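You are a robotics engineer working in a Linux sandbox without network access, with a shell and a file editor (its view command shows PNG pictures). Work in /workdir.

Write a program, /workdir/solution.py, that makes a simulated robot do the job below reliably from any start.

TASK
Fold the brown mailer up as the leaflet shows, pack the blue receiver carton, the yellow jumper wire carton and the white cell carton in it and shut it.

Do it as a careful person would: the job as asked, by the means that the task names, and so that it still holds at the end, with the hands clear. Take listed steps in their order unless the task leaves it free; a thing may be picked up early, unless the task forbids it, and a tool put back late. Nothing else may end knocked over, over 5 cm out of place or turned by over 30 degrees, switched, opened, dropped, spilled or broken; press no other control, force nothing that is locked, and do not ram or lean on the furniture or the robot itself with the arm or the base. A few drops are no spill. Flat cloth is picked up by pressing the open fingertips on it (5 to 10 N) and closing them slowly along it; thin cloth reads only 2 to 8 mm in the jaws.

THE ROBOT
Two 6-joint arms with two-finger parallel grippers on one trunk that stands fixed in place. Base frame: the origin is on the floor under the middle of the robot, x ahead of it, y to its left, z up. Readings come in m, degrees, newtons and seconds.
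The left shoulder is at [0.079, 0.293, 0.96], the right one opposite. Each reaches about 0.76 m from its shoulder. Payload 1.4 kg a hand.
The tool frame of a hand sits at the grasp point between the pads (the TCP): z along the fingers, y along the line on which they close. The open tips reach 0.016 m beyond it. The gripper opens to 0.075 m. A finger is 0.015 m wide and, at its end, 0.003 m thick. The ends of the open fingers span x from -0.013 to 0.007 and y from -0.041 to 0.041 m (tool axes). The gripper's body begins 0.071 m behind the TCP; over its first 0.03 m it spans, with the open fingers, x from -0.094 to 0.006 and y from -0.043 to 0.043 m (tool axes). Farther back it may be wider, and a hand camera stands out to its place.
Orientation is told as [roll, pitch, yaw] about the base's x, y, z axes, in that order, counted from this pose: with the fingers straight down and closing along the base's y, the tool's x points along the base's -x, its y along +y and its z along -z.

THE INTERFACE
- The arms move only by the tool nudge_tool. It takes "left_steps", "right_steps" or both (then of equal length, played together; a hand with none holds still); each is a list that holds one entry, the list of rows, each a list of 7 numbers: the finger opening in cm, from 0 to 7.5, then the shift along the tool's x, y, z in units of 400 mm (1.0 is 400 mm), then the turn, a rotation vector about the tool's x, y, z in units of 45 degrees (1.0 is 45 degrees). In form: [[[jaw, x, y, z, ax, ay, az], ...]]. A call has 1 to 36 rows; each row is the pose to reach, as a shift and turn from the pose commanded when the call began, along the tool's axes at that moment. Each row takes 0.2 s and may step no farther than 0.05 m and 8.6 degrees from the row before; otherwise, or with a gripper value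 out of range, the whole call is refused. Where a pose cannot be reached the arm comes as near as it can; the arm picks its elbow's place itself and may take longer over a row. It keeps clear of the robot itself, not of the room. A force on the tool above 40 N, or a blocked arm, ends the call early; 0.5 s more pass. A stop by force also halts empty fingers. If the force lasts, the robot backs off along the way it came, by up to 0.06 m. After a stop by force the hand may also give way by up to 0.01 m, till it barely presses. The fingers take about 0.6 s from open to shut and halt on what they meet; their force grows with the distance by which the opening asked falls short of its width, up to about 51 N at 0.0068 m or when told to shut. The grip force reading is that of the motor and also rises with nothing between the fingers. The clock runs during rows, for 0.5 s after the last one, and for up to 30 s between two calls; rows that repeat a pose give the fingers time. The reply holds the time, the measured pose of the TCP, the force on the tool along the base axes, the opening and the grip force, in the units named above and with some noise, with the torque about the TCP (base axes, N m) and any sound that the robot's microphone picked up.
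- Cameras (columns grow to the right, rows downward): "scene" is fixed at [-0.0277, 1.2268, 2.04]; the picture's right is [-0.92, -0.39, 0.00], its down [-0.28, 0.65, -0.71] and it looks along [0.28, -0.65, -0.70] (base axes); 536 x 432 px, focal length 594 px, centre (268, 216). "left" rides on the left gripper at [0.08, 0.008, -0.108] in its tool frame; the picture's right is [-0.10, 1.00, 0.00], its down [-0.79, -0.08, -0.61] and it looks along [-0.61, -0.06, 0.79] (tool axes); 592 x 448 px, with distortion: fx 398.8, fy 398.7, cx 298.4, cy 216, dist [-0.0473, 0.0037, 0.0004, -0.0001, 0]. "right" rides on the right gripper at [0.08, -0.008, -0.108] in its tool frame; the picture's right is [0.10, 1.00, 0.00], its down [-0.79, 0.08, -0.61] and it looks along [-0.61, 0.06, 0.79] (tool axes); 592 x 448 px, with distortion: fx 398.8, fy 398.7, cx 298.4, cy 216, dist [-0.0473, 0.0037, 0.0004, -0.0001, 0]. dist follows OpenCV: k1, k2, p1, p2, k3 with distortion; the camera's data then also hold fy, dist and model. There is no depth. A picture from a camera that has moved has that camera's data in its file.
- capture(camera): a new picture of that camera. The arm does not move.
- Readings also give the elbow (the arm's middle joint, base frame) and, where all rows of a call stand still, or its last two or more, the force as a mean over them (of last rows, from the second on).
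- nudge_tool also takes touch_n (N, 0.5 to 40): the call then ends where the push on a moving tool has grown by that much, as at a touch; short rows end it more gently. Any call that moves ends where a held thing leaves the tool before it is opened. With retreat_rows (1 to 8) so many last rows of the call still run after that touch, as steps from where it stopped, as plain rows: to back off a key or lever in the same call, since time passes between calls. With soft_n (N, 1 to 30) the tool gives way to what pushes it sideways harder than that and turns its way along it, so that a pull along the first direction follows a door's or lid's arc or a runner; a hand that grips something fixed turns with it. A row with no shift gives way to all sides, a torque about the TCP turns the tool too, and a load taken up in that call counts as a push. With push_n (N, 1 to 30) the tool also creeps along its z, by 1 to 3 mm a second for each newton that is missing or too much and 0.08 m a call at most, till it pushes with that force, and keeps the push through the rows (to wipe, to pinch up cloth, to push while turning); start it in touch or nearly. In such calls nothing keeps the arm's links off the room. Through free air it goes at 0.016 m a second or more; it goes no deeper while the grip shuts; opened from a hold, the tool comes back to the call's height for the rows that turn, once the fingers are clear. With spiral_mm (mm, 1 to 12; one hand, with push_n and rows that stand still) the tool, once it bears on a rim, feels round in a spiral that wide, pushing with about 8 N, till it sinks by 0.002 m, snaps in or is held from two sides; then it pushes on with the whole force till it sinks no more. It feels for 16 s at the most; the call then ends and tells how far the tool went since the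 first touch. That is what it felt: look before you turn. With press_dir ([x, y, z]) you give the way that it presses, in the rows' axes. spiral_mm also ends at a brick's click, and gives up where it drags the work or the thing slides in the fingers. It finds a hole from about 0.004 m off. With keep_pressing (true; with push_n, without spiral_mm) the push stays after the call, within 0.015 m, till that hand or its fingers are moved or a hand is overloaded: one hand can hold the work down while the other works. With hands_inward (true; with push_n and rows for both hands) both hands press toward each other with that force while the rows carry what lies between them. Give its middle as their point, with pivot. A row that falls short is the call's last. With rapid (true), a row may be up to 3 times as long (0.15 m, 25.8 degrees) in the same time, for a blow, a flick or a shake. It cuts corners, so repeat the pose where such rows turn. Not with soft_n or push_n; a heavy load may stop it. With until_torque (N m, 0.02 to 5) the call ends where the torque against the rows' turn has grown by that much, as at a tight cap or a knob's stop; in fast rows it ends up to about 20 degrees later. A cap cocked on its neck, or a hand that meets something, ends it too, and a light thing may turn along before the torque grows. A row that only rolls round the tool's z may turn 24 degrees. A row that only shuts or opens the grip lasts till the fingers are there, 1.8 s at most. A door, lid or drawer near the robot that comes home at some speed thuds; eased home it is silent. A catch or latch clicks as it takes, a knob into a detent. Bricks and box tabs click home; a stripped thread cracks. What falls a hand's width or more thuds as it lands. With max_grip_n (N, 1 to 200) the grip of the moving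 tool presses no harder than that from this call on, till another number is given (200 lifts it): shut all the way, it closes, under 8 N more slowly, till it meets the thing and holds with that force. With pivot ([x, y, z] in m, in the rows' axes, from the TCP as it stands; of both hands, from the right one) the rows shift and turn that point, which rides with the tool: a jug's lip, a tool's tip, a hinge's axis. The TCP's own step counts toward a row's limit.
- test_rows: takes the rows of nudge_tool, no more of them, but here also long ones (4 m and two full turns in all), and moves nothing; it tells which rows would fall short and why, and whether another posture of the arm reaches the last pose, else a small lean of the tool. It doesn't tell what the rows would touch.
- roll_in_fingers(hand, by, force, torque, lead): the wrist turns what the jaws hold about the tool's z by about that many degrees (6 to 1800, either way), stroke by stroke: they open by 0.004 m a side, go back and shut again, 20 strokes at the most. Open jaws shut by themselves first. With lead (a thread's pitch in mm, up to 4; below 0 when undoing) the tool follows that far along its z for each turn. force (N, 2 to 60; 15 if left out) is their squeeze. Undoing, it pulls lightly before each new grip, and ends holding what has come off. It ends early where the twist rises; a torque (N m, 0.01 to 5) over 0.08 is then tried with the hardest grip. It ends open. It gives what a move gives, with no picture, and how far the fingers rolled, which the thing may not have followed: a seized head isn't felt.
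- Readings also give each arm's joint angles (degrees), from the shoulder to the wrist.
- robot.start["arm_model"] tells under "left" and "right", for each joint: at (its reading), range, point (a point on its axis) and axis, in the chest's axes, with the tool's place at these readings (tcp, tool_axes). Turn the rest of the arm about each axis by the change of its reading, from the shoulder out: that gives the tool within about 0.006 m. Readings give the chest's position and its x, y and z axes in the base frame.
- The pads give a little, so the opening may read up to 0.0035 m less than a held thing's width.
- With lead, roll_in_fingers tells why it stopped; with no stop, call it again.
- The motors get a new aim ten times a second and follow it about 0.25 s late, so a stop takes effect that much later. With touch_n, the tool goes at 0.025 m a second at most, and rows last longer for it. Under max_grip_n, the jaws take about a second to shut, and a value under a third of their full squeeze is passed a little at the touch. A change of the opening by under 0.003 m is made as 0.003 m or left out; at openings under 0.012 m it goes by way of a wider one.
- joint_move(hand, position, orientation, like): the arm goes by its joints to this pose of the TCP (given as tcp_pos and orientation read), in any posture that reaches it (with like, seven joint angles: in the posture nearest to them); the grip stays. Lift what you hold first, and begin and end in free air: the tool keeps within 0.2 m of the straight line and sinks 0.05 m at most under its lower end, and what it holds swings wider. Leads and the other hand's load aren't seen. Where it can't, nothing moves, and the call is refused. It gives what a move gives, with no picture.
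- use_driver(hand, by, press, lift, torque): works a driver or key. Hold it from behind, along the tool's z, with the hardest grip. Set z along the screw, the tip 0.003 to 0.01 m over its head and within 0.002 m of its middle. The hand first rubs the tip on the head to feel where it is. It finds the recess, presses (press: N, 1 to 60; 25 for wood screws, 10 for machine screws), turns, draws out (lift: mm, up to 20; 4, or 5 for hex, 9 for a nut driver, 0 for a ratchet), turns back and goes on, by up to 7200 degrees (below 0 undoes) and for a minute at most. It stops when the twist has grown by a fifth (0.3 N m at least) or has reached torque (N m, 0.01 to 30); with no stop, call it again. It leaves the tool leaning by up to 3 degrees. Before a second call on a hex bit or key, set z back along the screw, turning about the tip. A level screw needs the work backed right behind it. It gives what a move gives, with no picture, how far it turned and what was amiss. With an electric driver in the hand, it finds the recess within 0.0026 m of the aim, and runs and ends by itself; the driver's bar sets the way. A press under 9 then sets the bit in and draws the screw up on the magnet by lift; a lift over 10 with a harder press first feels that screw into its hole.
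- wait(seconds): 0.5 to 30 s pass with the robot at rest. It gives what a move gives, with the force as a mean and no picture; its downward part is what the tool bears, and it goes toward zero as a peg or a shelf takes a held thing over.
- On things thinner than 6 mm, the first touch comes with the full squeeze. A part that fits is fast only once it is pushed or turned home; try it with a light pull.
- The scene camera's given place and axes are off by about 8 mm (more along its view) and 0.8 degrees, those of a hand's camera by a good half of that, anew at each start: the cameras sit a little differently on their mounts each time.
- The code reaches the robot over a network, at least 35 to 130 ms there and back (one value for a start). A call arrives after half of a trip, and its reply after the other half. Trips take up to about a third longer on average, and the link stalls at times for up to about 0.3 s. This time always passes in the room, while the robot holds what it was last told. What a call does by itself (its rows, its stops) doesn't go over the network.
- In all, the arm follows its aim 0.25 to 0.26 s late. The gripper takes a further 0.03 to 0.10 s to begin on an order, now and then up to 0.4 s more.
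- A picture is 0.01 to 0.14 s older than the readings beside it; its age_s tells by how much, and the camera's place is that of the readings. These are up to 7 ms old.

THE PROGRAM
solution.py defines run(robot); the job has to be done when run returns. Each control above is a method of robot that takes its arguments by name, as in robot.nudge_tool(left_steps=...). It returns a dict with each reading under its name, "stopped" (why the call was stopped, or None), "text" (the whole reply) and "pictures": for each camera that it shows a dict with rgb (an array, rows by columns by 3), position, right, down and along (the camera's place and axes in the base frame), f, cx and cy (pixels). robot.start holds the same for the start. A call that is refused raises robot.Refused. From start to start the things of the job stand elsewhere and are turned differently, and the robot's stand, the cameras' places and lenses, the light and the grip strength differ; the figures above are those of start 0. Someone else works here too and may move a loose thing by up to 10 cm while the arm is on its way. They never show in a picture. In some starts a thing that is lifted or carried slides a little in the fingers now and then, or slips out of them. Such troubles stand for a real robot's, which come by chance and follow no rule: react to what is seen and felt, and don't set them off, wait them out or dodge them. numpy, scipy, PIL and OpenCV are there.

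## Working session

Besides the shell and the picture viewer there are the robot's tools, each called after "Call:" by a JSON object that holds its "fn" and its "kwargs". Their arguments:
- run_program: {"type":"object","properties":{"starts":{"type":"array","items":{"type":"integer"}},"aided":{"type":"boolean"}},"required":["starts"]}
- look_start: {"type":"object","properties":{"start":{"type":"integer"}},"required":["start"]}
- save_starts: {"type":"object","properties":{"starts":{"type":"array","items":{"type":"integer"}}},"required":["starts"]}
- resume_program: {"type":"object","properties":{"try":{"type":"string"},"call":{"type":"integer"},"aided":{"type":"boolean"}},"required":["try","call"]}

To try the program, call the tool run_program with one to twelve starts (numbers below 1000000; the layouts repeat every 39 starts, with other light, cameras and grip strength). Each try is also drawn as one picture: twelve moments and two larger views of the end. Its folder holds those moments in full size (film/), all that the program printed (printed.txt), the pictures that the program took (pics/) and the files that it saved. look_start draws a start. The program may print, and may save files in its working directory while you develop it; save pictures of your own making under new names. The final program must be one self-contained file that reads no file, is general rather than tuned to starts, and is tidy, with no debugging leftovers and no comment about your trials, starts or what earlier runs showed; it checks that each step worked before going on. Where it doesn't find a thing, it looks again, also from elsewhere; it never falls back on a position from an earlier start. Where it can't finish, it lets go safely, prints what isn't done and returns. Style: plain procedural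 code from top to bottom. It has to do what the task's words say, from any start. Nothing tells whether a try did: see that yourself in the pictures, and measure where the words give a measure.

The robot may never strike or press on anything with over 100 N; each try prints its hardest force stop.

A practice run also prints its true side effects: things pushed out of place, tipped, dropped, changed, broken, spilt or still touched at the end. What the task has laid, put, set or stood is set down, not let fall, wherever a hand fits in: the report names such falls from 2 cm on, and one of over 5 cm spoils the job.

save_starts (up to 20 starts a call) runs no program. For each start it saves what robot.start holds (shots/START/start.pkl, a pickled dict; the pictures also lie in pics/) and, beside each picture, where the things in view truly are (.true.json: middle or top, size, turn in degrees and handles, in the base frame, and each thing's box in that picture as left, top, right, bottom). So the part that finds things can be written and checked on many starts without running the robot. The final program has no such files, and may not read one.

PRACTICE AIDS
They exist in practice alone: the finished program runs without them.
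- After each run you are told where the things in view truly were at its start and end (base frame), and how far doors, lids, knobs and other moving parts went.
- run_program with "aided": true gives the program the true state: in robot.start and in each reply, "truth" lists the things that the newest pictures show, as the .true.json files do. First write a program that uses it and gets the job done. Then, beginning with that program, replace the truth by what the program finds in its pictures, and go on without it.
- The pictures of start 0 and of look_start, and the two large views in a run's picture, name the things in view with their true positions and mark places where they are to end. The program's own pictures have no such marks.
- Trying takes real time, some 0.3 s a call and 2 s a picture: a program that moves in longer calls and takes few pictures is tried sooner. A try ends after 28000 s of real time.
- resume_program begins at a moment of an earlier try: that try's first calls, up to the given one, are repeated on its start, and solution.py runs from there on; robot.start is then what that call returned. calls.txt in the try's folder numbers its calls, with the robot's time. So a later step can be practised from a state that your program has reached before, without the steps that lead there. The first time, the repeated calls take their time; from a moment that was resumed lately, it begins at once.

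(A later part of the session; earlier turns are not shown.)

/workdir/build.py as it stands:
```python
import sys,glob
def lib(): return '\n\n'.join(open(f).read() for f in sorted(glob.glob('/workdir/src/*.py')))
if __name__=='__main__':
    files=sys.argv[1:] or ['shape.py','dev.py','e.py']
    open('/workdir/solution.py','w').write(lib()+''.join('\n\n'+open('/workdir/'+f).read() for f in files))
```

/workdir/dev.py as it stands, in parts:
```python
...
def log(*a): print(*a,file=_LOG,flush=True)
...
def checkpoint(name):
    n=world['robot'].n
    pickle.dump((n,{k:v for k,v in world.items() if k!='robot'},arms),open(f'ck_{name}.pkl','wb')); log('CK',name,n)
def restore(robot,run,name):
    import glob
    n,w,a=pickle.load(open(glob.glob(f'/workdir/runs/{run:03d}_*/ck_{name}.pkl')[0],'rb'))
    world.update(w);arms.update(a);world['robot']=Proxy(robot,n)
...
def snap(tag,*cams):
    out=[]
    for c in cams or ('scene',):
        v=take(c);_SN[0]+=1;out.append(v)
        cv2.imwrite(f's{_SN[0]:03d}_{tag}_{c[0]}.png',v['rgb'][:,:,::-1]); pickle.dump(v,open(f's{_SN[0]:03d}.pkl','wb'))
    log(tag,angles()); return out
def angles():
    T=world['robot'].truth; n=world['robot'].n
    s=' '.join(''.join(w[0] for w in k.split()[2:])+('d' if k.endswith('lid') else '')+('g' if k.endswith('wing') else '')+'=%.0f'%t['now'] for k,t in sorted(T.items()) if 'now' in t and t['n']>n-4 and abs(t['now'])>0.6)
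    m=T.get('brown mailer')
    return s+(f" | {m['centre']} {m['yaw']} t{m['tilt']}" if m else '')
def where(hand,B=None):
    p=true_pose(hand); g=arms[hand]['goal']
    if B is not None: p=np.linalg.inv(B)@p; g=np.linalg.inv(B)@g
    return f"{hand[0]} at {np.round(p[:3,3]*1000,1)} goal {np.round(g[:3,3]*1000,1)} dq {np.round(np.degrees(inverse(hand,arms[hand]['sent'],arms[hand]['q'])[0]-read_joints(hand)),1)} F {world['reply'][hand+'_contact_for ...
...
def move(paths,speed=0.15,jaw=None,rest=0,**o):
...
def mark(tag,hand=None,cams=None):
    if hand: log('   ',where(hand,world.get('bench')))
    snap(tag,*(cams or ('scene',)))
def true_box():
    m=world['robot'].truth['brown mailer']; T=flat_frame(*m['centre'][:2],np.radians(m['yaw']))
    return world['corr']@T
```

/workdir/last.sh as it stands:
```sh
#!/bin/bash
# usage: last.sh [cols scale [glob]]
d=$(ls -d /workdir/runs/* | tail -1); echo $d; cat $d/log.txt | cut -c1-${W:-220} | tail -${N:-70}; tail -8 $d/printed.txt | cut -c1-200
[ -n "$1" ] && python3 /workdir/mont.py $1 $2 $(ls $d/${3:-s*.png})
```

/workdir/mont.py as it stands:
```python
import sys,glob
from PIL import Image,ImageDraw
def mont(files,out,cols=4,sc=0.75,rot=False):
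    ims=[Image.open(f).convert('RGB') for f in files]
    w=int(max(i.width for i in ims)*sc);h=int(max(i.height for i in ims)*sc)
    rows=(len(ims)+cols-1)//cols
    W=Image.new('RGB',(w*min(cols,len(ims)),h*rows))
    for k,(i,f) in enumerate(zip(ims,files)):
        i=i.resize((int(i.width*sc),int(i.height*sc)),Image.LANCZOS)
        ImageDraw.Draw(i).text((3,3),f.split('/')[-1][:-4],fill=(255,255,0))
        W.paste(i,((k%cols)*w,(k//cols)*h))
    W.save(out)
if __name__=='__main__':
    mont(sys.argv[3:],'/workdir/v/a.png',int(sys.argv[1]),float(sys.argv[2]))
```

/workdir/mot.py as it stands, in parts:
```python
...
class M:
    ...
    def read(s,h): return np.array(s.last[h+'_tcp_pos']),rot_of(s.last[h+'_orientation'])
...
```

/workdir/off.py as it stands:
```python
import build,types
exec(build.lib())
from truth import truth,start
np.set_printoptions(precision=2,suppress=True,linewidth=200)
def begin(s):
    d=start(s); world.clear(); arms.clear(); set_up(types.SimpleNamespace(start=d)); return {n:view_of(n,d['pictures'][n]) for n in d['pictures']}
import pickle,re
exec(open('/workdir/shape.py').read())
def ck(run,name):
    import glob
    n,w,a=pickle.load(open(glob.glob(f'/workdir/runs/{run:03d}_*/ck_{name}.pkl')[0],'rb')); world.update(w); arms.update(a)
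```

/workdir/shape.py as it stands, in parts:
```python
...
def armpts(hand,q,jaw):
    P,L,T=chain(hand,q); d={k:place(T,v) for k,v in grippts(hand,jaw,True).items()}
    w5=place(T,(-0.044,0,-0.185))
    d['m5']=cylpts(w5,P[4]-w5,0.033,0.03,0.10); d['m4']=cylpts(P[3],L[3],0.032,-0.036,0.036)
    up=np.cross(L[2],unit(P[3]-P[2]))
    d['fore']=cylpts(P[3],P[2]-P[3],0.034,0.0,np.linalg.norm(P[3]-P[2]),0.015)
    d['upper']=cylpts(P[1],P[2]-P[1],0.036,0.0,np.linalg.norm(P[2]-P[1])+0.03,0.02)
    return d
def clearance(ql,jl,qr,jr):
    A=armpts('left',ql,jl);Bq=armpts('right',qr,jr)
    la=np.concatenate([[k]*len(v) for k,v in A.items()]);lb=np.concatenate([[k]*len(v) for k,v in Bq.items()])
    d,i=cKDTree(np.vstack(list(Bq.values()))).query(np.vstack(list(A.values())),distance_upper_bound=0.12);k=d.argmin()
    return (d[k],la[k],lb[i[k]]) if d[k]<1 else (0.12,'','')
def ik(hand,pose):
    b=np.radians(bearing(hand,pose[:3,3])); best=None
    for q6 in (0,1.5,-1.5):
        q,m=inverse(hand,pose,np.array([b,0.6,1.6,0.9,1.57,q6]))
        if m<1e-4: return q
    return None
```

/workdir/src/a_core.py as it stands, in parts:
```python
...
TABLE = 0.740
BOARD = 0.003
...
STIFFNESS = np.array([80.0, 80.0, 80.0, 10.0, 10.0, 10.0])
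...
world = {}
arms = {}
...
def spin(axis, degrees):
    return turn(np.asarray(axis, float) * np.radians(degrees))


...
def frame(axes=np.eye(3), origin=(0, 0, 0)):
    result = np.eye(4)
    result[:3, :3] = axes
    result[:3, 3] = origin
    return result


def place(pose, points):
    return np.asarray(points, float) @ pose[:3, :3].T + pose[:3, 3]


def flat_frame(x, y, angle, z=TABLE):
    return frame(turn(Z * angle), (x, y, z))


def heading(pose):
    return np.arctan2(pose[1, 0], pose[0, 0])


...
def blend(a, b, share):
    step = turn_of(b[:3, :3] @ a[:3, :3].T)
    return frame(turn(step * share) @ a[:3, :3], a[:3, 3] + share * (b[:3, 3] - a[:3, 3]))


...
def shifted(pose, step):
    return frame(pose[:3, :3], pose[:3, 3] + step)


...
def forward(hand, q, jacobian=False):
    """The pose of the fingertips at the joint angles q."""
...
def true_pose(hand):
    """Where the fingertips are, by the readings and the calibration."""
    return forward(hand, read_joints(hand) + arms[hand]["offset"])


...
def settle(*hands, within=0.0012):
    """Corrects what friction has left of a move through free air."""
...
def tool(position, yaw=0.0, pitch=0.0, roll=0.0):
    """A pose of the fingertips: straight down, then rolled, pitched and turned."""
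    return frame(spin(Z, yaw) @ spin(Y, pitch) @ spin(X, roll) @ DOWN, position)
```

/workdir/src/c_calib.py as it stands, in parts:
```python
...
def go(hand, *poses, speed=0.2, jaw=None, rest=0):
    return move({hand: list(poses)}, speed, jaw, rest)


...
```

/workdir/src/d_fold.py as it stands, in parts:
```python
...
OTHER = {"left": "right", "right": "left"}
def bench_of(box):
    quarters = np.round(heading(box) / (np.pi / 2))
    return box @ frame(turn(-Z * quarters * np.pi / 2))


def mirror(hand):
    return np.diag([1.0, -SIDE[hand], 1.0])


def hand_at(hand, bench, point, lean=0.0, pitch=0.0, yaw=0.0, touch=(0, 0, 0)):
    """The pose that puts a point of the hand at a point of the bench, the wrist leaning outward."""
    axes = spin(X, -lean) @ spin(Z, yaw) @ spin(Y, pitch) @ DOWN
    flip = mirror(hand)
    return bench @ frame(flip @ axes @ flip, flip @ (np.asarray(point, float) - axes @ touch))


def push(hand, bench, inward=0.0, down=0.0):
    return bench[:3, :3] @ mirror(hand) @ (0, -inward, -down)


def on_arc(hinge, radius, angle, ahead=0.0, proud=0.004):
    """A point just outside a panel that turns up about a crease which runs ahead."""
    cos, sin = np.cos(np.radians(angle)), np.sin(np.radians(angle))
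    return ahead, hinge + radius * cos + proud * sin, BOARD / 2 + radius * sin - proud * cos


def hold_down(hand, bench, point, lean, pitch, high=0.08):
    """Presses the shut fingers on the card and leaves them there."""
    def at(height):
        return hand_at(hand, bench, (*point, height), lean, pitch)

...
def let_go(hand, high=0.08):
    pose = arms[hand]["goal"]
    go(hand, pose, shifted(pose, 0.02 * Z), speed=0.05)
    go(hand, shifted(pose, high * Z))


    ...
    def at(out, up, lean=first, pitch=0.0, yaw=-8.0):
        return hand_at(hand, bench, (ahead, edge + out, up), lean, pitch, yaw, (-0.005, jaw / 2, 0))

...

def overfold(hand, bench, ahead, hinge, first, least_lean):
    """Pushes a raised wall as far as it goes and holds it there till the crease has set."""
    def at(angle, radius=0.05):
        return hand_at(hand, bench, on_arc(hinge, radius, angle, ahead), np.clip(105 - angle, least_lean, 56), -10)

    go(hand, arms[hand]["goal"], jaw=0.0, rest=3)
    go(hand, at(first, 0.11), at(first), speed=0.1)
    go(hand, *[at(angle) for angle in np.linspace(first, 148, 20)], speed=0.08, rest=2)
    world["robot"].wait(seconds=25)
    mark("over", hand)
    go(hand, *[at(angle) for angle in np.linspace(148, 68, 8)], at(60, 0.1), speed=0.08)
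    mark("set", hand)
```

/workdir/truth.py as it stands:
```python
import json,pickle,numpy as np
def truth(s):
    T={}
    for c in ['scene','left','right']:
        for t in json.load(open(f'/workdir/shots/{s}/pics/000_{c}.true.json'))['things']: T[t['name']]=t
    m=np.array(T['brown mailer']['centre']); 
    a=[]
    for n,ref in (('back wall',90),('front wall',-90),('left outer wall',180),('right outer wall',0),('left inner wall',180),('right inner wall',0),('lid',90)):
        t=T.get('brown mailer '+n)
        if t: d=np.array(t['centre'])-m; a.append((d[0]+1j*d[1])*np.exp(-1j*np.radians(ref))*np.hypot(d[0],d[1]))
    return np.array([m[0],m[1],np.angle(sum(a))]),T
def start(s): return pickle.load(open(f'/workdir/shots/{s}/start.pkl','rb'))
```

Call:
{"fn": "resume_program", "kwargs": {"try": "029_start2", "call": 72, "aided": true}}

```text
start 2: the program ran to its end; ended at 216 s after 30 calls; force stops 0; side effects: spares box is still touched; picture: runs/033_start2/film.png
truly, at the start (base frame, m): brown mailer middle [0.432, 0.118, 0.741], turned -93.0 degrees; blue receiver carton middle [0.301, -0.089, 0.748], turned 82.0 degrees; brown mailer inside top [0.436, 0.118, 0.743], turned -93.0 degrees; yellow jumper wire carton middle [0.376, -0.183, 0.748], turned 23.0 degrees; white cell carton middle [0.542, -0.108, 0.749], turned 130.0 degrees; brown mailer front wall middle [0.347, 0.122, 0.741], turned to 0.0 degrees (shut 90.0, open 0.0); brown mailer right inner wall middle [0.423, -0.073, 0.741], turned to 0.0 degrees (shut 90.0, open 0.0); brown mailer left front ear middle [0.354, 0.233, 0.741], turned to -0.0 degrees (shut 90.0, open 0.0); brown mailer right front ear middle [0.343, 0.011, 0.741], turned to -0.0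 degrees (shut 90.0, open 0.0); brown mailer right wall top middle [0.424, -0.039, 0.741], turned to 0.0 degrees (shut 90.0, open 0.0); brown mailer left outer wall middle [0.438, 0.24, 0.741], turned to -0.0 degrees (shut 90.0, open 0.0); brown mailer right outer wall middle [0.426, -0.004, 0.741], turned to -0.0 degrees (shut 90.0, open 0.0); brown mailer left wall top middle [0.44, 0.275, 0.741], turned to 0.0 degrees (shut 90.0, open 0.0); brown mailer back wall middle [0.518, 0.114, 0.741], turned to -0.0 degrees (shut 90.0, open 0.0); brown mailer left inner wall middle [0.442, 0.309, 0.741], turned to 0.0 degrees (shut 90.0, open 0.0); brown mailer right back ear middle [0.511, 0.003, 0.741], turned to 0.0 degrees (shut 90.0, open 0.0)
truly, at the end (base frame, m): brown mailer middle [0.414, 0.142, 0.741], turned -7.0 degrees; blue receiver carton middle [0.301, -0.089, 0.748], turned 82.0 degrees; brown mailer inside top [0.415, 0.146, 0.743], turned -7.0 degrees; yellow jumper wire carton middle [0.376, -0.183, 0.748], turned 23.0 degrees; white cell carton middle [0.542, -0.108, 0.749], turned 130.0 degrees; brown mailer back wall middle [0.422, 0.207, 0.771], turned to 68.7 degrees (shut 90.0, open 0.0); brown mailer front wall middle [0.404, 0.063, 0.76], turned to 35.8 degrees (shut 90.0, open 0.0); brown mailer left back ear middle [0.312, 0.221, 0.769], turned to -1.0 degrees (shut 90.0, open 0.0); brown mailer left outer wall middle [0.292, 0.157, 0.742], turned to 0.0 degrees (shut 90.0, open 0.0); brown mailer lid middle [0.426, 0.237, 0.849], turned to 0.0 degrees (shut 90.0, open 0.0); brown mailer left front ear middle [0.294, 0.078, 0.759], turned to 0.1 degrees (shut 90.0, open 0.0); brown mailer right front ear middle [0.515, 0.051, 0.759],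 turned to 0.0 degrees (shut 90.0, open 0.0); brown mailer right back ear middle [0.532, 0.193, 0.769], turned to -1.0 degrees (shut 90.0, open 0.0); brown mailer left wall top middle [0.258, 0.161, 0.742], turned to 0.3 degrees (shut 90.0, open 0.0); brown mailer right outer wall middle [0.536, 0.127, 0.742], turned to 0.1 degrees (shut 90.0, open 0.0); brown mailer left lid wing middle [0.324, 0.25, 0.849], turned to -0.0 degrees (shut 90.0, open 0.0)
truly, parts that move: brown mailer front wall turns from 90 (shut) to 0 (open) degrees: 0 at the start, 0 to 64.1 on the way, 35.8 at the end; brown mailer right inner wall turns from 90 (shut) to 0 (open) degrees: 0 at the start, 0 to 0 on the way, -0 at the end; brown mailer left front ear turns from 90 (shut) to 0 (open) degrees: -0 at the start, -0 to 0.2 on the way, 0.1 at the end; brown mailer right front ear turns from 90 (shut) to 0 (open) degrees: -0 at the start, -0 to -0 on the way, 0 at the end; brown mailer right wall top turns from 90 (shut) to 0 (open) degrees: 0 at the start, 0 to 0 on the way, -0 at the end; brown mailer left outer wall turns from 90 (shut) to 0 (open) degrees: -0 at the start, -0 to 0.3 on the way, 0 at the end; brown mailer right outer wall turns from 90 (shut) to 0 (open) degrees: -0 at the start, -0 to 0.1 on the way, 0.1 at the end; brown mailer left wall top turns from 90 (shut) to 0 (open) degrees: 0 at the start, 0 to 0.3 on the way, 0.3 at the end
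```

```bash
cd /workdir && ./last.sh 4 0.7
```

```text
/workdir/runs/033_start2
    l at [  0.6 171.2 156.5] goal [ -0.  170.9 157.6] dq [-0.2  1.   1.2 -1.5 -1.  -0.4] F [1.0, -1.0, 3.1]
tilt bw=68 fw=1 lbe=-1 rbe=-1 tf=1 | [0.413, 0.138, 0.757] -10.0 t16
    r at [  30.4 -102.7    4.3] goal [  30. -102.    5.] dq [ 0.7  1.7 -2.3  2.1  0.9  1. ] F [-4.2, -1.8, 3.2]
untilt bw=68 fw=1 rbe=-1 tf=1 | [0.412, 0.136, 0.747] -10.0 t5
    r at [  30.4 -103.9    0.5] goal [  30. -102.    5.] dq [ 0.7  1.5 -2.2  1.4  0.3  0.9] F [-2.8, -2.3, 3.7]
hold bw=68 fw=11 lbe=-1 rbe=-1 | [0.412, 0.137, 0.741] -10.0 t0
CK under 90
    r at [ 31.7 -94.6  25.2] goal [ 30.  -93.3  29.3] dq [ 0.8 -2.4 -2.1 -1.1 -0.6  2.2] F [3.8, 0.2, -9.7]
up bw=68 fw=33 lbe=-1 rbe=-1 | [0.412, 0.137, 0.741] -9.0 t0
    r at [ 29.4 -76.9  33.6] goal [ 30.  -58.   49.5] dq [ 2.1  1.5 -4.2 -1.4 -1.1  2.2] F [-6.6, -9.2, 1.7]
up bw=68 fw=54 lbe=-1 rbe=-1 | [0.412, 0.137, 0.741] -9.0 t0
    r at [ 28.2 -47.6   2.8] goal [ 30.  -16.4  31.7] dq [ 2.2  2.2 -4.  -3.2 -0.6  2.2] F [-6.4, -12.4, 4.4]
up bw=69 fw=64 lbe=-1 rbe=-1 | [0.414, 0.141, 0.741] -7.0 t0
    r at [  25.2 -116.9   81. ] goal [  21.3 -114.9   75.4] dq [ 0.2 -0.2 -1.4  2.  -0.5 -0.4] F [5.5, 2.9, -4.7]
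set bw=69 fw=36 lbe=-1 rbe=-1 | [0.414, 0.142, 0.741] -7.0 t0
CK front 102
```

View /workdir/v/a.png

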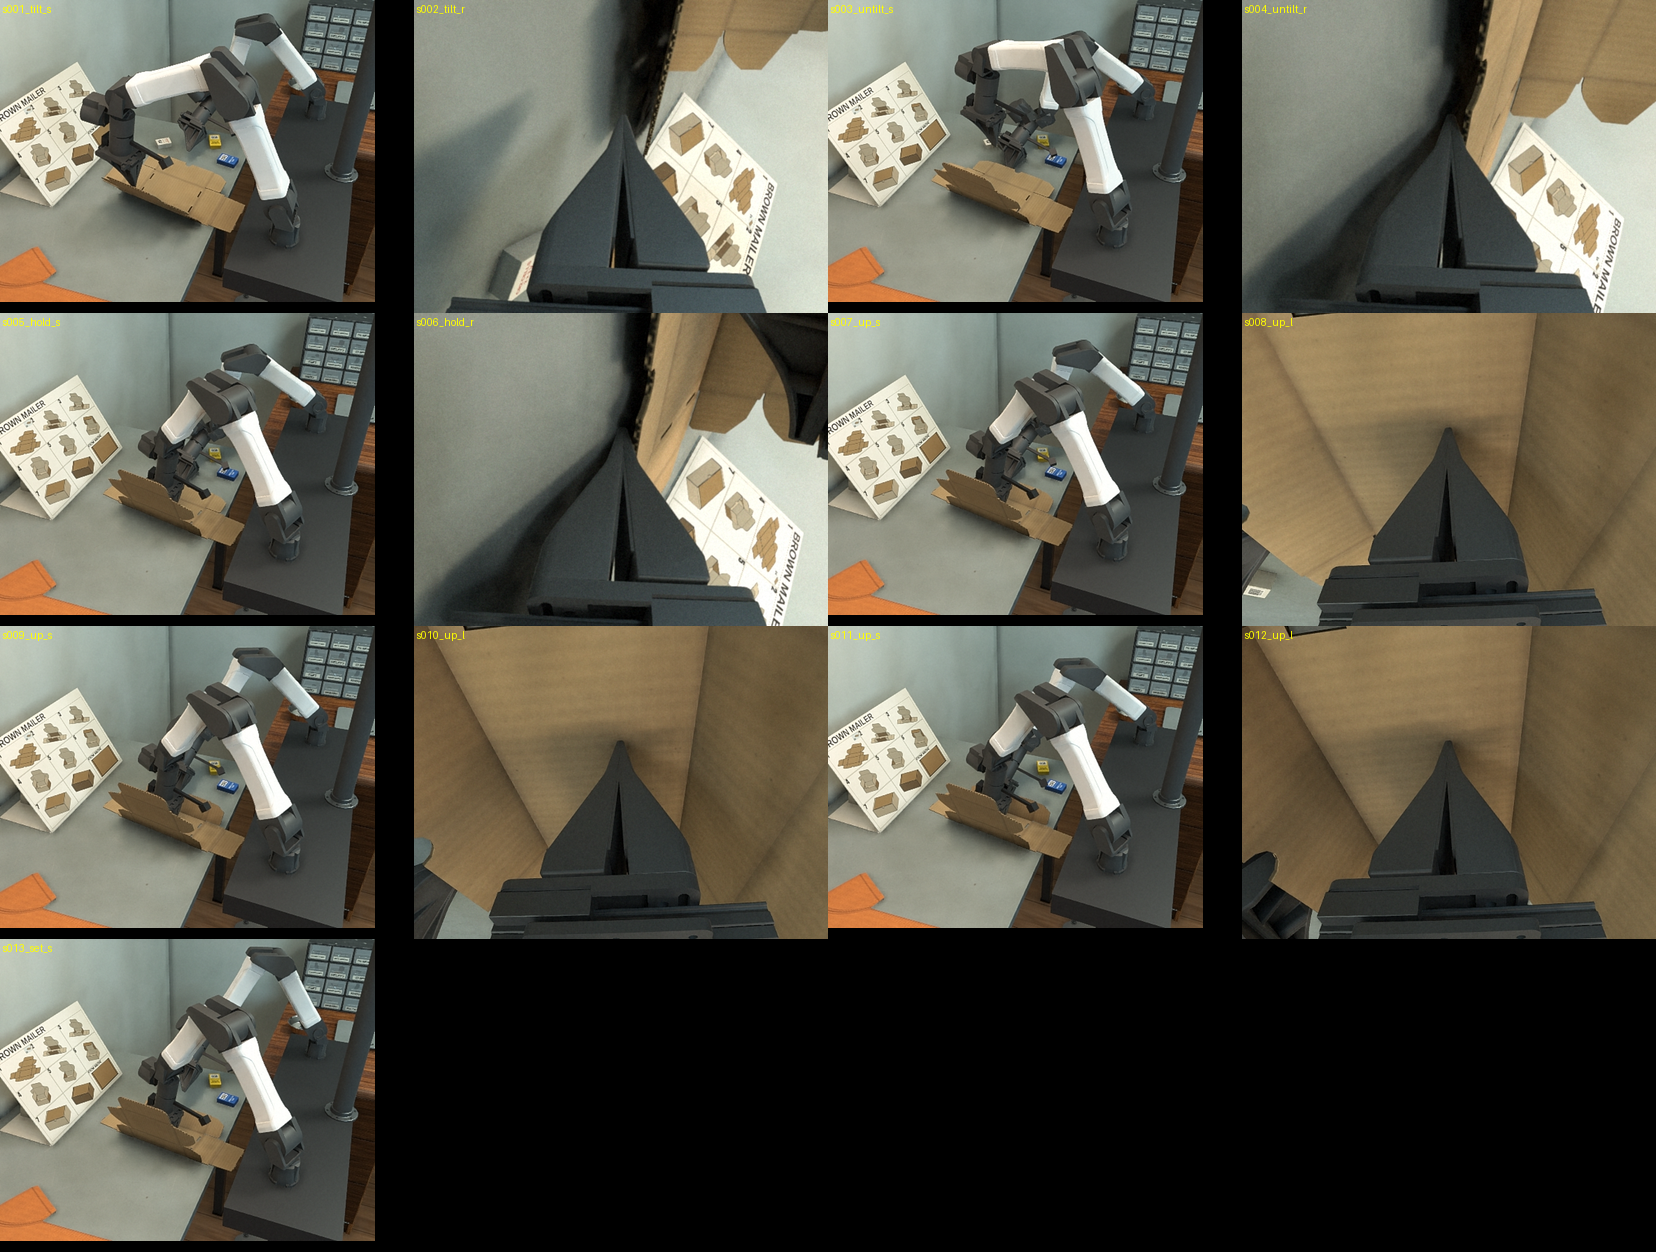

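```bash
cd /workdir
cat > e.py <<'E'
def normal(hand,bench,angle,f=1.0): return push(hand,bench,f*np.sin(np.radians(angle)),-f*np.cos(np.radians(angle)))
def swing(hand,at,way,angles,force=2.0,limit=9.0):
    for angle in angles:
        pose,along=at(angle),way(angle)
        go(hand,(pose,force*along),speed=0.06,rest=1)
        lag=(pose-true_pose(hand))[:3,3]@along
        levers=forward(hand,arms[hand]['q'],True)[1][:3].T@along
        log(f'    {angle:.0f} f={force:.1f} lag={lag*1000:.1f}',np.round((np.linalg.inv(world['bench'])@true_pose(hand))[:3,3]*1000))
        force=np.clip(force+0.7*lag/np.sum(levers**2/STIFFNESS),0,limit)
    return force
def run(robot):
    restore(robot,33,'under'); bench=world['bench']
    def R(a,r=0.05): return hand_at('right', bench, on_arc(0.054, r, a, 0.03), np.clip(115 - a, 50, 62), -10)
    f=4
    for part in (np.arange(15,60,10),np.arange(65,110,10),np.arange(115,146,10)):
        f=swing('right',R,lambda a:normal('right',bench,a),part,f)
        mark('up','right',('scene','left'))
    world["robot"].wait(seconds=25)
    go('right',*[R(a) for a in np.linspace(140,66,8)],R(66)@frame(origin=(0,0,-0.05)),speed=0.06,rest=2)
    mark('set','right'); checkpoint('front')
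E
python3 build.py
```

```text
(no output)
```

Call:
{"fn": "resume_program", "kwargs": {"try": "033_start2", "call": 90, "aided": true}}

```text
start 2: the program ran to its end; ended at 225 s after 23 calls; force stops 0; side effects: spares box is still touched; picture: runs/034_start2/film.png
truly, at the start (base frame, m): brown mailer middle [0.432, 0.118, 0.741], turned -93.0 degrees; blue receiver carton middle [0.301, -0.089, 0.748], turned 82.0 degrees; brown mailer inside top [0.436, 0.118, 0.743], turned -93.0 degrees; yellow jumper wire carton middle [0.376, -0.183, 0.748], turned 23.0 degrees; white cell carton middle [0.542, -0.108, 0.749], turned 130.0 degrees; brown mailer front wall middle [0.347, 0.122, 0.741], turned to 0.0 degrees (shut 90.0, open 0.0); brown mailer right inner wall middle [0.423, -0.073, 0.741], turned to 0.0 degrees (shut 90.0, open 0.0); brown mailer left front ear middle [0.354, 0.233, 0.741], turned to -0.0 degrees (shut 90.0, open 0.0); brown mailer right front ear middle [0.343, 0.011, 0.741], turned to -0.0 degrees (shut 90.0, open 0.0); brown mailer right wall top middle [0.424, -0.039, 0.741], turned to 0.0 degrees (shut 90.0, open 0.0); brown mailer left outer wall middle [0.438, 0.24, 0.741], turned to -0.0 degrees (shut 90.0, open 0.0); brown mailer right outer wall middle [0.426, -0.004, 0.741], turned to -0.0 degrees (shut 90.0, open 0.0); brown mailer left wall top middle [0.44, 0.275, 0.741], turned to 0.0 degrees (shut 90.0, open 0.0); brown mailer back wall middle [0.518, 0.114, 0.741], turned to -0.0 degrees (shut 90.0, open 0.0); brown mailer left inner wall middle [0.442, 0.309, 0.741], turned to 0.0 degrees (shut 90.0, open 0.0); brown mailer right back ear middle [0.511, 0.003, 0.741], turned to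 0.0 degrees (shut 90.0, open 0.0)
truly, at the end (base frame, m): brown mailer middle [0.413, 0.138, 0.741], turned -9.0 degrees; blue receiver carton middle [0.301, -0.089, 0.748], turned 82.0 degrees; brown mailer inside top [0.413, 0.142, 0.743], turned -9.0 degrees; yellow jumper wire carton middle [0.376, -0.183, 0.748], turned 23.0 degrees; white cell carton middle [0.542, -0.108, 0.749], turned 130.0 degrees; brown mailer back wall middle [0.423, 0.203, 0.771], turned to 67.9 degrees (shut 90.0, open 0.0); brown mailer front wall middle [0.403, 0.08, 0.772], turned to 82.8 degrees (shut 90.0, open 0.0); brown mailer left back ear middle [0.314, 0.22, 0.769], turned to -0.9 degrees (shut 90.0, open 0.0); brown mailer left outer wall middle [0.292, 0.157, 0.742], turned to 0.0 degrees (shut 90.0, open 0.0); brown mailer left front ear middle [0.294, 0.098, 0.771], turned to -1.1 degrees (shut 90.0, open 0.0); brown mailer lid middle [0.428, 0.234, 0.848], turned to 0.1 degrees (shut 90.0, open 0.0); brown mailer right front ear middle [0.513, 0.062, 0.771], turned to -1.1 degrees (shut 90.0, open 0.0); brown mailer right back ear middle [0.533, 0.185, 0.769], turned to -0.9 degrees (shut 90.0, open 0.0); brown mailer left wall top middle [0.257, 0.163, 0.742], turned to 0.3 degrees (shut 90.0, open 0.0); brown mailer right outer wall middle [0.534, 0.118, 0.742], turned to 0.0 degrees (shut 90.0, open 0.0); brown mailer left lid wing middle [0.327, 0.25, 0.849], turned to -0.0 degrees (shut 90.0, open 0.0)
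truly, parts that move: brown mailer front wall turns from 90 (shut) to 0 (open) degrees: 0 at the start, 0 to 139 on the way, 82.8 at the end; brown mailer right inner wall turns from 90 (shut) to 0 (open) degrees: 0 at the start, 0 to 0 on the way, -0 at the end; brown mailer left front ear turns from 90 (shut) to 0 (open) degrees: -0 at the start, -8.5 to 0.2 on the way, -1.1 at the end; brown mailer right front ear turns from 90 (shut) to 0 (open) degrees: -0 at the start, -8.5 to -0 on the way, -1.1 at the end; brown mailer right wall top turns from 90 (shut) to 0 (open) degrees: 0 at the start, 0 to 0 on the way, -0 at the end; brown mailer left outer wall turns from 90 (shut) to 0 (open) degrees: -0 at the start, -0 to 0.3 on the way, 0 at the end; brown mailer right outer wall turns from 90 (shut) to 0 (open) degrees: -0 at the start, -0 to -0 on the way, 0 at the end; brown mailer left wall top turns from 90 (shut) to 0 (open) degrees: 0 at the start, 0 to 0.3 on the way, 0.3 at the end
```

```bash
cd /workdir && ./last.sh 4 0.7
```

```text
/workdir/runs/034_start2
    15 f=4.0 lag=3.2 [  34. -104.    7.]
    25 f=4.3 lag=1.9 [  32. -100.   16.]
    35 f=4.5 lag=-0.7 [ 32. -95.  26.]
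    45 f=4.4 lag=2.5 [ 32. -93.  31.]
    55 f=4.7 lag=7.5 [ 32. -91.  34.]
    r at [ 31.5 -90.8  34. ] goal [ 30.  -86.   40.2] dq [ 1.4 -2.6 -3.9 -0.3 -1.9  0.5] F [0.9, -1.6, -10.0]
up bw=68 fw=41 lbe=-1 rbe=-1 | [0.412, 0.137, 0.741] -10.0 t0
    65 f=5.4 lag=-0.7 [ 31. -79.  48.]
    75 f=5.4 lag=1.5 [ 30. -73.  50.]
    85 f=5.6 lag=2.0 [ 30. -64.  52.]
    95 f=5.9 lag=3.3 [ 30. -57.  53.]
    105 f=6.6 lag=0.6 [ 28. -45.  53.]
    r at [ 27.6 -45.   53. ] goal [ 30.  -44.9  50.8] dq [ 1.7  2.3 -3.7  0.8  0.5  1.8] F [-6.1, -7.2, 3.1]
up bw=68 fw=99 lbe=-1 rbe=-1 | [0.412, 0.137, 0.741] -9.0 t0
    115 f=6.8 lag=0.6 [ 26. -38.  47.]
    125 f=7.1 lag=0.6 [ 22. -39.  31.]
    135 f=7.4 lag=-2.5 [ 23. -32.  26.]
    145 f=6.4 lag=-0.7 [ 23. -29.  23.]
    r at [ 22.9 -29.1  23. ] goal [ 30.  -15.3  33.5] dq [ 1.6  3.9 -3.5  0.4  2.5  1. ] F [-8.6, -12.8, 8.6]
up bw=68 fw=137 lbe=-1 lfe=-5 rbe=-1 rfe=-5 | [0.412, 0.137, 0.741] -9.0 t0
    r at [  29.1 -117.4   80.3] goal [  21.3 -115.7   77.2] dq [ 0.5 -1.1 -0.7  2.2 -0.4 -0.7] F [4.3, 2.9, -4.1]
set bw=68 fw=83 lbe=-1 lfe=-1 rbe=-1 rfe=-1 | [0.413, 0.138, 0.741] -9.0 t0
CK front 113
```

```bash
cd /workdir
cat > src/b_model.py <<'E'
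# -------------------------------------------------------------- the mailer
# Its frame: the middle of the base's underside, x to the right wall, y to the lid. Each panel is told as it
# lies in the flat blank: the panel it hangs on, the way that leads away from that, the crease's distance
# from the middle, and its corners in mm. Panels that come in pairs end in "+" and "-".

def both_halves(half):
    return half + [(-x, y) for x, y in half[::-1]]


def make_panels():
    middle = {
        "base": (None, Y, 0, both_halves([(90.9, -54), (90.9, 54)])),
        "front": ("base", -Y, 54, both_halves([(0, -106.6), (7, -109.6), (10, -116.6), (87.3, -116.6), (87.3, -54)])),
        "back": ("base", Y, 54, both_halves([(87.3, 54), (87.3, 117.2)])),
        "lid": ("back", Y, 117.2, both_halves([(79.3, 117.2), (79.3, 222)])),
        "tuck": ("lid", Y, 222, both_halves([(76, 222), (76, 265), (71, 277), (60, 281.5)]))}
    paired = {
        "front ear": ("front", 87.3, [(87.3, -114.8), (111, -113.5), (135.6, -100), (135.6, -61), (132, -58), (87.3, -58)]),
        "back ear": ("back", 87.3, [(87.3, 58), (132, 58), (135.6, 61), (135.6, 100), (111, 113.5), (87.3, 114.8)]),
        "wing": ("lid", 79.3, [(79.3, 118), (90, 120), (101, 125.5), (111, 133), (122, 146), (133, 164), (133, 196),
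                               (79.3, 216)]),
        "outer": ("base", 90.9, [(90.9, -55.5), (153.9, -55.5), (153.9, 55.5), (90.9, 55.5)]),
        "top": ("outer", 153.9, [(153.9, -52.3), (160.6, -52.3), (160.6, 52.3), (153.9, 52.3)]),
        "inner": ("top", 160.6, [(160.6, -52), (220.3, -48.3), (220.3, 48.3), (160.6, 52)])}
    panels = {name: (parent, way, crease / 1000, np.array(corners) / 1000)
              for name, (parent, way, crease, corners) in middle.items()}
    for sign, side in (("+", 1), ("-", -1)):
        for name, (parent, crease, corners) in paired.items():
            panels[name + sign] = (parent + sign if parent in paired else parent, side * X, crease / 1000,
                                   np.array(corners[::side]) * (side, 1) / 1000)
    return panels


PANELS = make_panels()


def panel_poses(box, angles):
    """For each panel, the pose that takes it from the flat blank to where it is at these crease angles."""
    poses = {None: box}
    for name, (parent, way, crease, _) in PANELS.items():
        axes, pivot = spin(np.cross(way, Z), angles.get(name, 0.0)), way * crease + Z * BOARD / 2
        poses[name] = poses[parent] @ frame(axes, pivot - axes @ pivot)
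    return poses
E
git mv 2>/dev/null; mv src/b_model.py src/b_0model.py
cat >> shape.py <<'E'
def panel_dist(P,box,angles):
    out={}
    for name,T in panel_poses(box,angles).items():
        if name is None: continue
        L=(P-T[:3,3])@T[:3,:3]; C=PANELS[name][3]; a=C; b=np.roll(C,-1,0); d=b-a
        t=np.clip(((L[:,None,:2]-a)*d).sum(-1)/((d*d).sum(-1)+1e-12),0,1); e=np.linalg.norm(L[:,None,:2]-a-t[...,None]*d,axis=-1).min(1)
        cross=((a[:,1]>L[:,None,1])!=(b[:,1]>L[:,None,1]))&(L[:,None,0]<a[:,0]+(L[:,None,1]-a[:,1])*d[:,0]/(d[:,1]+1e-12))
        e=np.where(cross.sum(1)%2==1,0,e); h=np.abs(L[:,2]-0.0015)-0.0015
        D=np.where(e>0,np.hypot(e,np.maximum(h,0)),h); out[name]=(D.min(),D.argmin())
    return out
def near(hand,pose,jaw,box,angles,within=0.012,other=None):
    q=ik(hand,pose)
    if q is None: return 'UNREACHABLE'
    d=armpts(hand,q,jaw); d.pop('upper'); P=np.vstack(list(d.values())); lab=np.concatenate([[k]*len(v) for k,v in d.items()]); Lp=place(np.linalg.inv(pose),P)
    s=' '.join(f"{n}:{v*1000:.0f}({lab[i]}{-Lp[i,2]*1000:.0f})" for n,(v,i) in panel_dist(P,box,angles).items() if v<within)
    if P[:,2].min()<TABLE+within: s+=f' table:{(P[:,2].min()-TABLE)*1000:.0f}({lab[P[:,2].argmin()]})'
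    lo=P[P[:,2]<0.9]
    if len(lo) and lo[:,0].min()<0.19: s+=f' shelf x={lo[:,0].min():.3f}'
    m=np.degrees(np.minimum(q-arms[hand]['range'][:,0],arms[hand]['range'][:,1]-q))
    if m.min()<12: s+=f' J{m.argmin()+1} margin {m.min():.0f}'
    if other is not None:
        oh='left' if hand=='right' else 'right'; qo=ik(oh,other)
        c=clearance(q,jaw,qo,0) if hand=='left' else clearance(qo,0,q,jaw)
        if c[0]<0.05: s+=f' ARMS {c[0]*1000:.0f} {c[1]}/{c[2]}'
    return s
E
cat > o1.py <<'E'
from off import *
ck(34,'front')
box=flat_frame(0.42,0.14,-np.pi/2); bench=bench_of(box)
def ear_at(hand,bench,end,a,wall=90):
    c,s=np.cos(np.radians(a)),np.sin(np.radians(a))
    r,proud=0.037,0.0035+0.005*abs(c)
    pt=(end*(0.054-r*s+proud*c),0.0873+r*c+proud*s,0.033 if end>0 else 0.036)
    if end>0: return hand_at(hand,bench,pt,np.interp(a,(0,90,140),(58,52,45)),np.interp(a,(0,50,130),(-5,-15,-40)))
    return hand_at(hand,bench,pt,25,np.interp(a,(0,90,140),(-30,-20,-12)))
for hand,sg in (('left','-'),('right','+')):
    hold=hand_at(OTHER[hand],bench,(-0.012,0.045,0.004),22,-25)
    A={'front':85,'back':85}
    print('hold',near(OTHER[hand],hold,0,box,{**A,**{k+s:83 for k in('front ear','back ear') for s in '+-'}},0.025))
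    for end,n in ((1,'back ear'),(-1,'front ear')):
        for a in (0,30,60,90,120,140):
            A[n+sg]=a; A['front' if end<0 else 'back']=90
            print(hand,n,a,near(hand,ear_at(hand,bench,end,a),0,box,A,0.015,hold))
        A[n+sg]=83;A['back']=80
E
python3 o1.py
```

```text
hold base:-1(f-0) front:4(body83) lid:19(f+72) front ear+:-1(f-80) back ear+:9(f-52) wing+:18(f-72) table:1(f-)
left back ear 0 back ear-:-1(f-16)
left back ear 30 back ear-:-0(f--0)
left back ear 60 back ear-:-1(f-0)
left back ear 90 back ear-:-1(f--0)
left back ear 120 back ear-:3(f-0) wing-:7(f-68)
left back ear 140 back ear-:3(f-0) wing-:2(f-72)
left front ear 0 front ear-:1(f+8)
left front ear 30 front ear-:1(f-8)
left front ear 60 front ear-:1(f-0)
left front ear 90 front ear-:-1(f--0)
left front ear 120 front ear-:-1(f-0)
left front ear 140 front:14(f+40) front ear-:-1(f-0)
hold base:-1(f--0) front:4(body83) lid:19(f-72) tuck:22(m5147) front ear-:-1(f+80) back ear-:9(f+52) wing-:18(f+72) table:1(f+)
right back ear 0 back ear+:-1(f+16)
right back ear 30 back ear+:-0(f+0)
right back ear 60 back ear+:-1(f+0)
right back ear 90 back ear+:-1(f+0)
right back ear 120 back ear+:3(f+0) wing+:7(f+68)
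right back ear 140 back ear+:3(f+0) wing+:2(f+72)
right front ear 0 front ear+:1(f-8)
right front ear 30 front ear+:1(f+8)
right front ear 60 front ear+:1(f+0)
right front ear 90 front ear+:-1(f+0)
right front ear 120 front ear+:-1(f+0)
right front ear 140 front:14(f-40) front ear+:-1(f+0)
```

```bash
cd /workdir && python3 - <<'E'
s=open('src/d_fold.py').read()
s=s[:s.index('def overfold')]+'''def across(hand, bench, angle):
    """The way in which a panel with a crease that runs ahead is pushed at this angle."""
    return push(hand, bench, np.sin(np.radians(angle)), -np.cos(np.radians(angle)))


def swing(hand, at, way, angles, force=2.0, limit=9.0):
    """Follows a panel round its crease, with as much force as it takes to keep up."""
    for angle in angles:
        pose, along = at(angle), way(angle)
        go(hand, (pose, force * along), speed=0.06, rest=1)
        lag = (pose - true_pose(hand))[:3, 3] @ along
        levers = forward(hand, arms[hand]["q"], True)[1][:3].T @ along
        trace(hand, angle, force, lag)
        force = np.clip(force + 0.7 * lag / np.sum(levers ** 2 / STIFFNESS), 0, limit)
    return force
'''
open('src/d_fold.py','w').write(s)
E
cat >> dev.py <<'E'
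def trace(hand,angle,force,lag):
    B=np.linalg.inv(world['bench']); log(f'    {angle:.0f} f={force:.1f} lag={lag*1000:.1f}',np.round((B@true_pose(hand))[:3,3]*1000),np.round((B@arms[hand]['goal'])[:3,3]*1000))
E
cat > e.py <<'E'
def carry(hand,box,target):
    bench=bench_of(box)
    grip=np.linalg.inv(box)@tool(place(box,(-0.022,-0.055,0.036)),np.degrees(heading(box)),-10)
    go(hand,shifted(box@grip,0.07*Z),jaw=0.036,rest=2); go(hand,box@grip,speed=0.08); settle(hand)
    move({hand:[box@grip]},jaw=0.0,rest=5,max_grip_n=20); log('grip',world['reply'][hand+'_grip_width'],world['reply'][hand+'_grip_force'])
    grip=np.linalg.inv(box)@true_pose(hand)
    go(hand,*[shifted(blend(box,target,s)@grip,0.006*Z) for s in np.linspace(0,1,10)],speed=0.06,rest=1)
    mark('turned',hand)
    go(hand,target@grip,speed=0.03); settle(hand); M=true_pose(hand)@np.linalg.inv(grip); log('  hand says',M[:2,3],np.degrees(heading(M)))
    go(hand,target@grip,jaw=0.036,rest=4); go(hand,shifted(target@grip,0.09*Z))
    mark('free',hand); M=true_box(); log('  true',M[:2,3],np.degrees(heading(M)))
def ear_at(hand,bench,end,a,r=0.037):
    c,s=np.cos(np.radians(a)),np.sin(np.radians(a))
    proud=0.0035+0.005*abs(c)
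    pt=(end*(0.054-r*s+proud*c),0.0873+r*c+proud*s,0.033 if end>0 else 0.036)
    if end>0: return hand_at(hand,bench,pt,np.interp(a,(0,90),(58,52)),np.interp(a,(0,50,130),(-5,-15,-40)))
    return hand_at(hand,bench,pt,25,np.interp(a,(0,90,140),(-30,-20,-12)))
def fold_ear(hand,bench,end):
    at=lambda a,r=0.037:ear_at(hand,bench,end,a,r)
    way=lambda a:bench[:3,:3]@mirror(hand)@(-end*np.cos(np.radians(a)),-np.sin(np.radians(a)),0)
    first=at(-35,0.045)
    go(hand,first@frame(origin=(0,0,-0.07)),jaw=0.0); go(hand,first,at(-10),speed=0.08)
    f=swing(hand,at,way,np.arange(5,60,15),1.5,5); mark('ear',hand,('scene',hand))
    f=swing(hand,at,way,np.arange(65,156,15),f,5); mark('ear',hand,('scene',hand))
    world['robot'].wait(seconds=20)
    go(hand,*[at(a) for a in np.linspace(140,65,6)],at(65)@frame(origin=(0,0,-0.07)),speed=0.08)
    mark('set',hand,('scene',hand))
def run(robot):
    restore(robot,34,'front'); snap('x'); box=true_box()
    let_go('left',0.11); go('right',tool((0.36,-0.16,0.86),0,-10,30))
    carry('left',box,flat_frame(0.42,0.15,-np.pi/2)); checkpoint('turned')
    bench=world['bench']=bench_of(true_box())
    go('left',hand_at('left',bench,(-0.05,0.12,0.13),10,-25,-40),hand_at('left',bench,(-0.05,0.22,0.10),40,-15),hand_at('left',bench,(0.08,0.22,0.08),58,-5),jaw=0.0)
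    hold_down('right',bench,(-0.012,0.03),12,-20,0.10); checkpoint('held')
    fold_ear('left',bench,1)
    go('left',hand_at('left',bench,(-0.06,0.17,0.12),30,-30))
    fold_ear('left',bench,-1); checkpoint('ears')
E
python3 build.py
```

```text
(no output)
```

Call:
{"fn": "resume_program", "kwargs": {"try": "034_start2", "call": 113, "aided": true}}

```text
start 2: the program ran to its end; ended at 345 s after 64 calls; force stops 0; side effects: spares box is still touched; picture: runs/035_start2/film.png
truly, at the start (base frame, m): brown mailer middle [0.432, 0.118, 0.741], turned -93.0 degrees; blue receiver carton middle [0.301, -0.089, 0.748], turned 82.0 degrees; brown mailer inside top [0.436, 0.118, 0.743], turned -93.0 degrees; yellow jumper wire carton middle [0.376, -0.183, 0.748], turned 23.0 degrees; white cell carton middle [0.542, -0.108, 0.749], turned 130.0 degrees; brown mailer front wall middle [0.347, 0.122, 0.741], turned to 0.0 degrees (shut 90.0, open 0.0); brown mailer right inner wall middle [0.423, -0.073, 0.741], turned to 0.0 degrees (shut 90.0, open 0.0); brown mailer left front ear middle [0.354, 0.233, 0.741], turned to -0.0 degrees (shut 90.0, open 0.0); brown mailer right front ear middle [0.343, 0.011, 0.741], turned to -0.0 degrees (shut 90.0, open 0.0); brown mailer right wall top middle [0.424, -0.039, 0.741], turned to 0.0 degrees (shut 90.0, open 0.0); brown mailer left outer wall middle [0.438, 0.24, 0.741], turned to -0.0 degrees (shut 90.0, open 0.0); brown mailer right outer wall middle [0.426, -0.004, 0.741], turned to -0.0 degrees (shut 90.0, open 0.0); brown mailer left wall top middle [0.44, 0.275, 0.741], turned to 0.0 degrees (shut 90.0, open 0.0); brown mailer back wall middle [0.518, 0.114, 0.741],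 turned to -0.0 degrees (shut 90.0, open 0.0); brown mailer left inner wall middle [0.442, 0.309, 0.741], turned to 0.0 degrees (shut 90.0, open 0.0); brown mailer right back ear middle [0.511, 0.003, 0.741], turned to 0.0 degrees (shut 90.0, open 0.0)
truly, at the end (base frame, m): brown mailer middle [0.435, 0.141, 0.741], turned -95.0 degrees; blue receiver carton middle [0.301, -0.089, 0.748], turned 82.0 degrees; brown mailer inside top [0.439, 0.14, 0.743], turned -95.0 degrees; yellow jumper wire carton middle [0.376, -0.183, 0.748], turned 23.0 degrees; brown mailer front wall middle [0.369, 0.147, 0.77], turned to 67.0 degrees (shut 90.0, open 0.0); brown mailer back wall middle [0.502, 0.134, 0.77], turned to 64.3 degrees (shut 90.0, open 0.0); brown mailer right outer wall middle [0.423, 0.019, 0.742], turned to 0.1 degrees (shut 90.0, open 0.0); brown mailer right front ear middle [0.358, 0.036, 0.769], turned to -1.0 degrees (shut 90.0, open 0.0); brown mailer left front ear middle [0.399, 0.228, 0.778], turned to 98.3 degrees (shut 90.0, open 0.0); brown mailer right back ear middle [0.491, 0.024, 0.768], turned to -0.9 degrees (shut 90.0, open 0.0); brown mailer right wall top middle [0.42, -0.016, 0.742], turned to -0.0 degrees (shut 90.0, open 0.0); brown mailer left wall top middle [0.45, 0.297, 0.742], turned to 0.5 degrees (shut 90.0, open 0.0); brown mailer left outer wall middle [0.446, 0.263, 0.742], turned to 0.0 degrees (shut 90.0, open 0.0); brown mailer left inner wall middle [0.453, 0.331, 0.742], turned to -0.0 degrees (shut 90.0, open 0.0); brown mailer left back ear middle [0.489, 0.226, 0.779], turned to 83.8 degrees (shut 90.0, open 0.0); brown mailer lid middle [0.538, 0.131, 0.846], turned to -0.1 degrees (shut 90.0, open 0.0)
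truly, parts that move: brown mailer front wall turns from 90 (shut) to 0 (open) degrees: 0 at the start, 0 to 139 on the way, 67 at the end; brown mailer right inner wall turns from 90 (shut) to 0 (open) degrees: 0 at the start, 0 to 0 on the way, -0 at the end; brown mailer left front ear turns from 90 (shut) to 0 (open) degrees: -0 at the start, -8.5 to 164.1 on the way, 98.3 at the end; brown mailer right front ear turns from 90 (shut) to 0 (open) degrees: -0 at the start, -8.5 to -0 on the way, -1 at the end; brown mailer right wall top turns from 90 (shut) to 0 (open) degrees: 0 at the start, 0 to 0 on the way, -0 at the end; brown mailer left outer wall turns from 90 (shut) to 0 (open) degrees: -0 at the start, -0 to 0.3 on the way, 0 at the end; brown mailer right outer wall turns from 90 (shut) to 0 (open) degrees: -0 at the start, -0 to 0.3 on the way, 0.1 at the end; brown mailer left wall top turns from 90 (shut) to 0 (open) degrees: 0 at the start, 0 to 0.5 on the way, 0.5 at the end
```

```bash
cd /workdir && ./last.sh 4 0.7
```

```text
/workdir/runs/035_start2
x bw=68 fw=83 lbe=-1 lfe=-1 rbe=-1 rfe=-1 | [0.413, 0.138, 0.741] -9.0 t0
grip 0.0024 19.9
    l at [-45.1  24.   41.8] goal [-44.1  24.1  41.9] dq [-0.4 -1.4  0.   1.7 -1.3 -1.3] F [1.3, -2.0, -3.1]
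turned bw=68 fw=86 lbe=-1 lfe=-1 rbe=-1 rfe=-1 | [0.428, 0.144, 0.745] -91.0 t4
  hand says [0.4193 0.1496] -90.20829664306774
    l at [-35.   21.3 129.2] goal [-44.1  24.1 125.9] dq [-0.1 -1.6 -0.8  2.5 -0.9 -0.3] F [-0.9, -0.6, -3.3]
free bw=68 fw=83 lbe=-1 lfe=-1 rbe=-1 rfe=-1 tf=1 | [0.428, 0.144, 0.741] -91.0 t0
  true [0.4207 0.1507] -89.70376338190502
CK turned 130
CK held 134
    5 f=1.5 lag=-4.8 [ 55. 122.  29.] [ 59. 125.  33.]
    20 f=0.8 lag=-1.0 [ 48. 124.  31.] [ 49. 125.  33.]
    35 f=0.6 lag=-0.7 [ 39. 121.  31.] [ 39. 122.  33.]
    50 f=0.6 lag=-1.6 [ 29. 115.  33.] [ 30. 116.  33.]
    l at [ 29.  115.   32.6] goal [ 30.  116.2  33. ] dq [ 0.1 -1.6  1.  -1.2  0.6  1.2] F [5.3, 5.3, -3.1]
ear bw=89 fw=83 lbe=50 lfe=-1 rbe=-1 rfe=-1 | [0.428, 0.144, 0.741] -91.0 t0
    65 f=0.4 lag=1.6 [ 22. 110.  31.] [ 23. 108.  33.]
    80 f=0.6 lag=-2.0 [15. 97. 31.] [18. 98. 33.]
    95 f=0.3 lag=1.5 [14. 89. 30.] [17. 88. 33.]
    110 f=0.6 lag=1.1 [14. 80. 31.] [17. 80. 33.]
    125 f=0.9 lag=1.7 [17. 71. 30.] [20. 71. 33.]
    140 f=1.5 lag=-0.1 [26. 65. 34.] [25. 64. 33.]
    155 f=1.4 lag=-4.4 [38. 61. 36.] [31. 57. 33.]
    l at [37.7 61.  36.3] goal [31.1 57.2 33. ] dq [ 0.7  1.  -1.2 -1.3  1.2  0.9] F [-3.7, 2.0, 4.9]
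ear bw=64 fw=83 lbe=138 lfe=-1 rbe=-1 rfe=-1 | [0.428, 0.144, 0.741] -91.0 t0
    l at [  3.9 162.7  71.1] goal [ -0.7 161.1  72. ] dq [-0.3 -2.1 -0.8  2.3 -1.  -1.8] F [0.4, -0.6, -3.4]
set bw=63 fw=83 lbe=84 lfe=-1 rbe=-1 rfe=-1 | [0.428, 0.144, 0.741] -91.0 t0
    5 f=1.5 lag=-4.3 [-55. 128.  37.] [-59. 125.  36.]
    20 f=1.1 lag=-0.8 [-48. 126.  36.] [-49. 125.  36.]
    35 f=1.0 lag=5.0 [-44. 123.  34.] [-39. 122.  36.]
    50 f=1.7 lag=8.8 [-42. 118.  32.] [-30. 116.  36.]
    l at [-41.6 117.9  31.5] goal [-30.  116.2  36. ] dq [ 0.9  1.2 -2.2 -1.6 -0.3  1.4] F [-8.0, 1.4, 2.2]
ear bw=64 fw=95 lbe=84 lfe=28 rbe=-1 rfe=-1 | [0.43, 0.144, 0.741] -92.0 t0
    65 f=3.0 lag=3.8 [-32. 108.  34.] [-23. 108.  36.]
    80 f=3.7 lag=-1.2 [-24.  96.  36.] [-18.  98.  36.]
    95 f=3.5 lag=-1.4 [-23.  87.  35.] [-17.  88.  36.]
    110 f=3.3 lag=-2.4 [-25.  80.  35.] [-17.  80.  36.]
    125 f=3.0 lag=-5.5 [-27.  69.  35.] [-20.  71.  36.]
    140 f=2.4 lag=-5.0 [-31.  64.  35.] [-25.  64.  36.]
    155 f=1.9 lag=-10.5 [-42.  55.  36.] [-31.  57.  36.]
    l at [-41.9  55.4  36.3] goal [-31.1  57.2  36. ] dq [ 0.4 -0.9  0.4 -0.2  0.5  0.6] F [6.2, 1.0, -2.3]
ear bw=64 fw=66 lbe=84 lfe=164 rbe=-1 rfe=-1 | [0.435, 0.141, 0.741] -95.0 t0
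    l at [-45.7 135.9  97.3] goal [-49.9 135.3  94.5] dq [-0.4 -1.6 -0.8  1.5 -1.3 -0.8] F [0.8, -0.9, -3.9]
set bw=64 fw=67 lbe=84 lfe=98 rbe=-1 rfe=-1 | [0.435, 0.141, 0.741] -95.0 t0
CK ears 177
```

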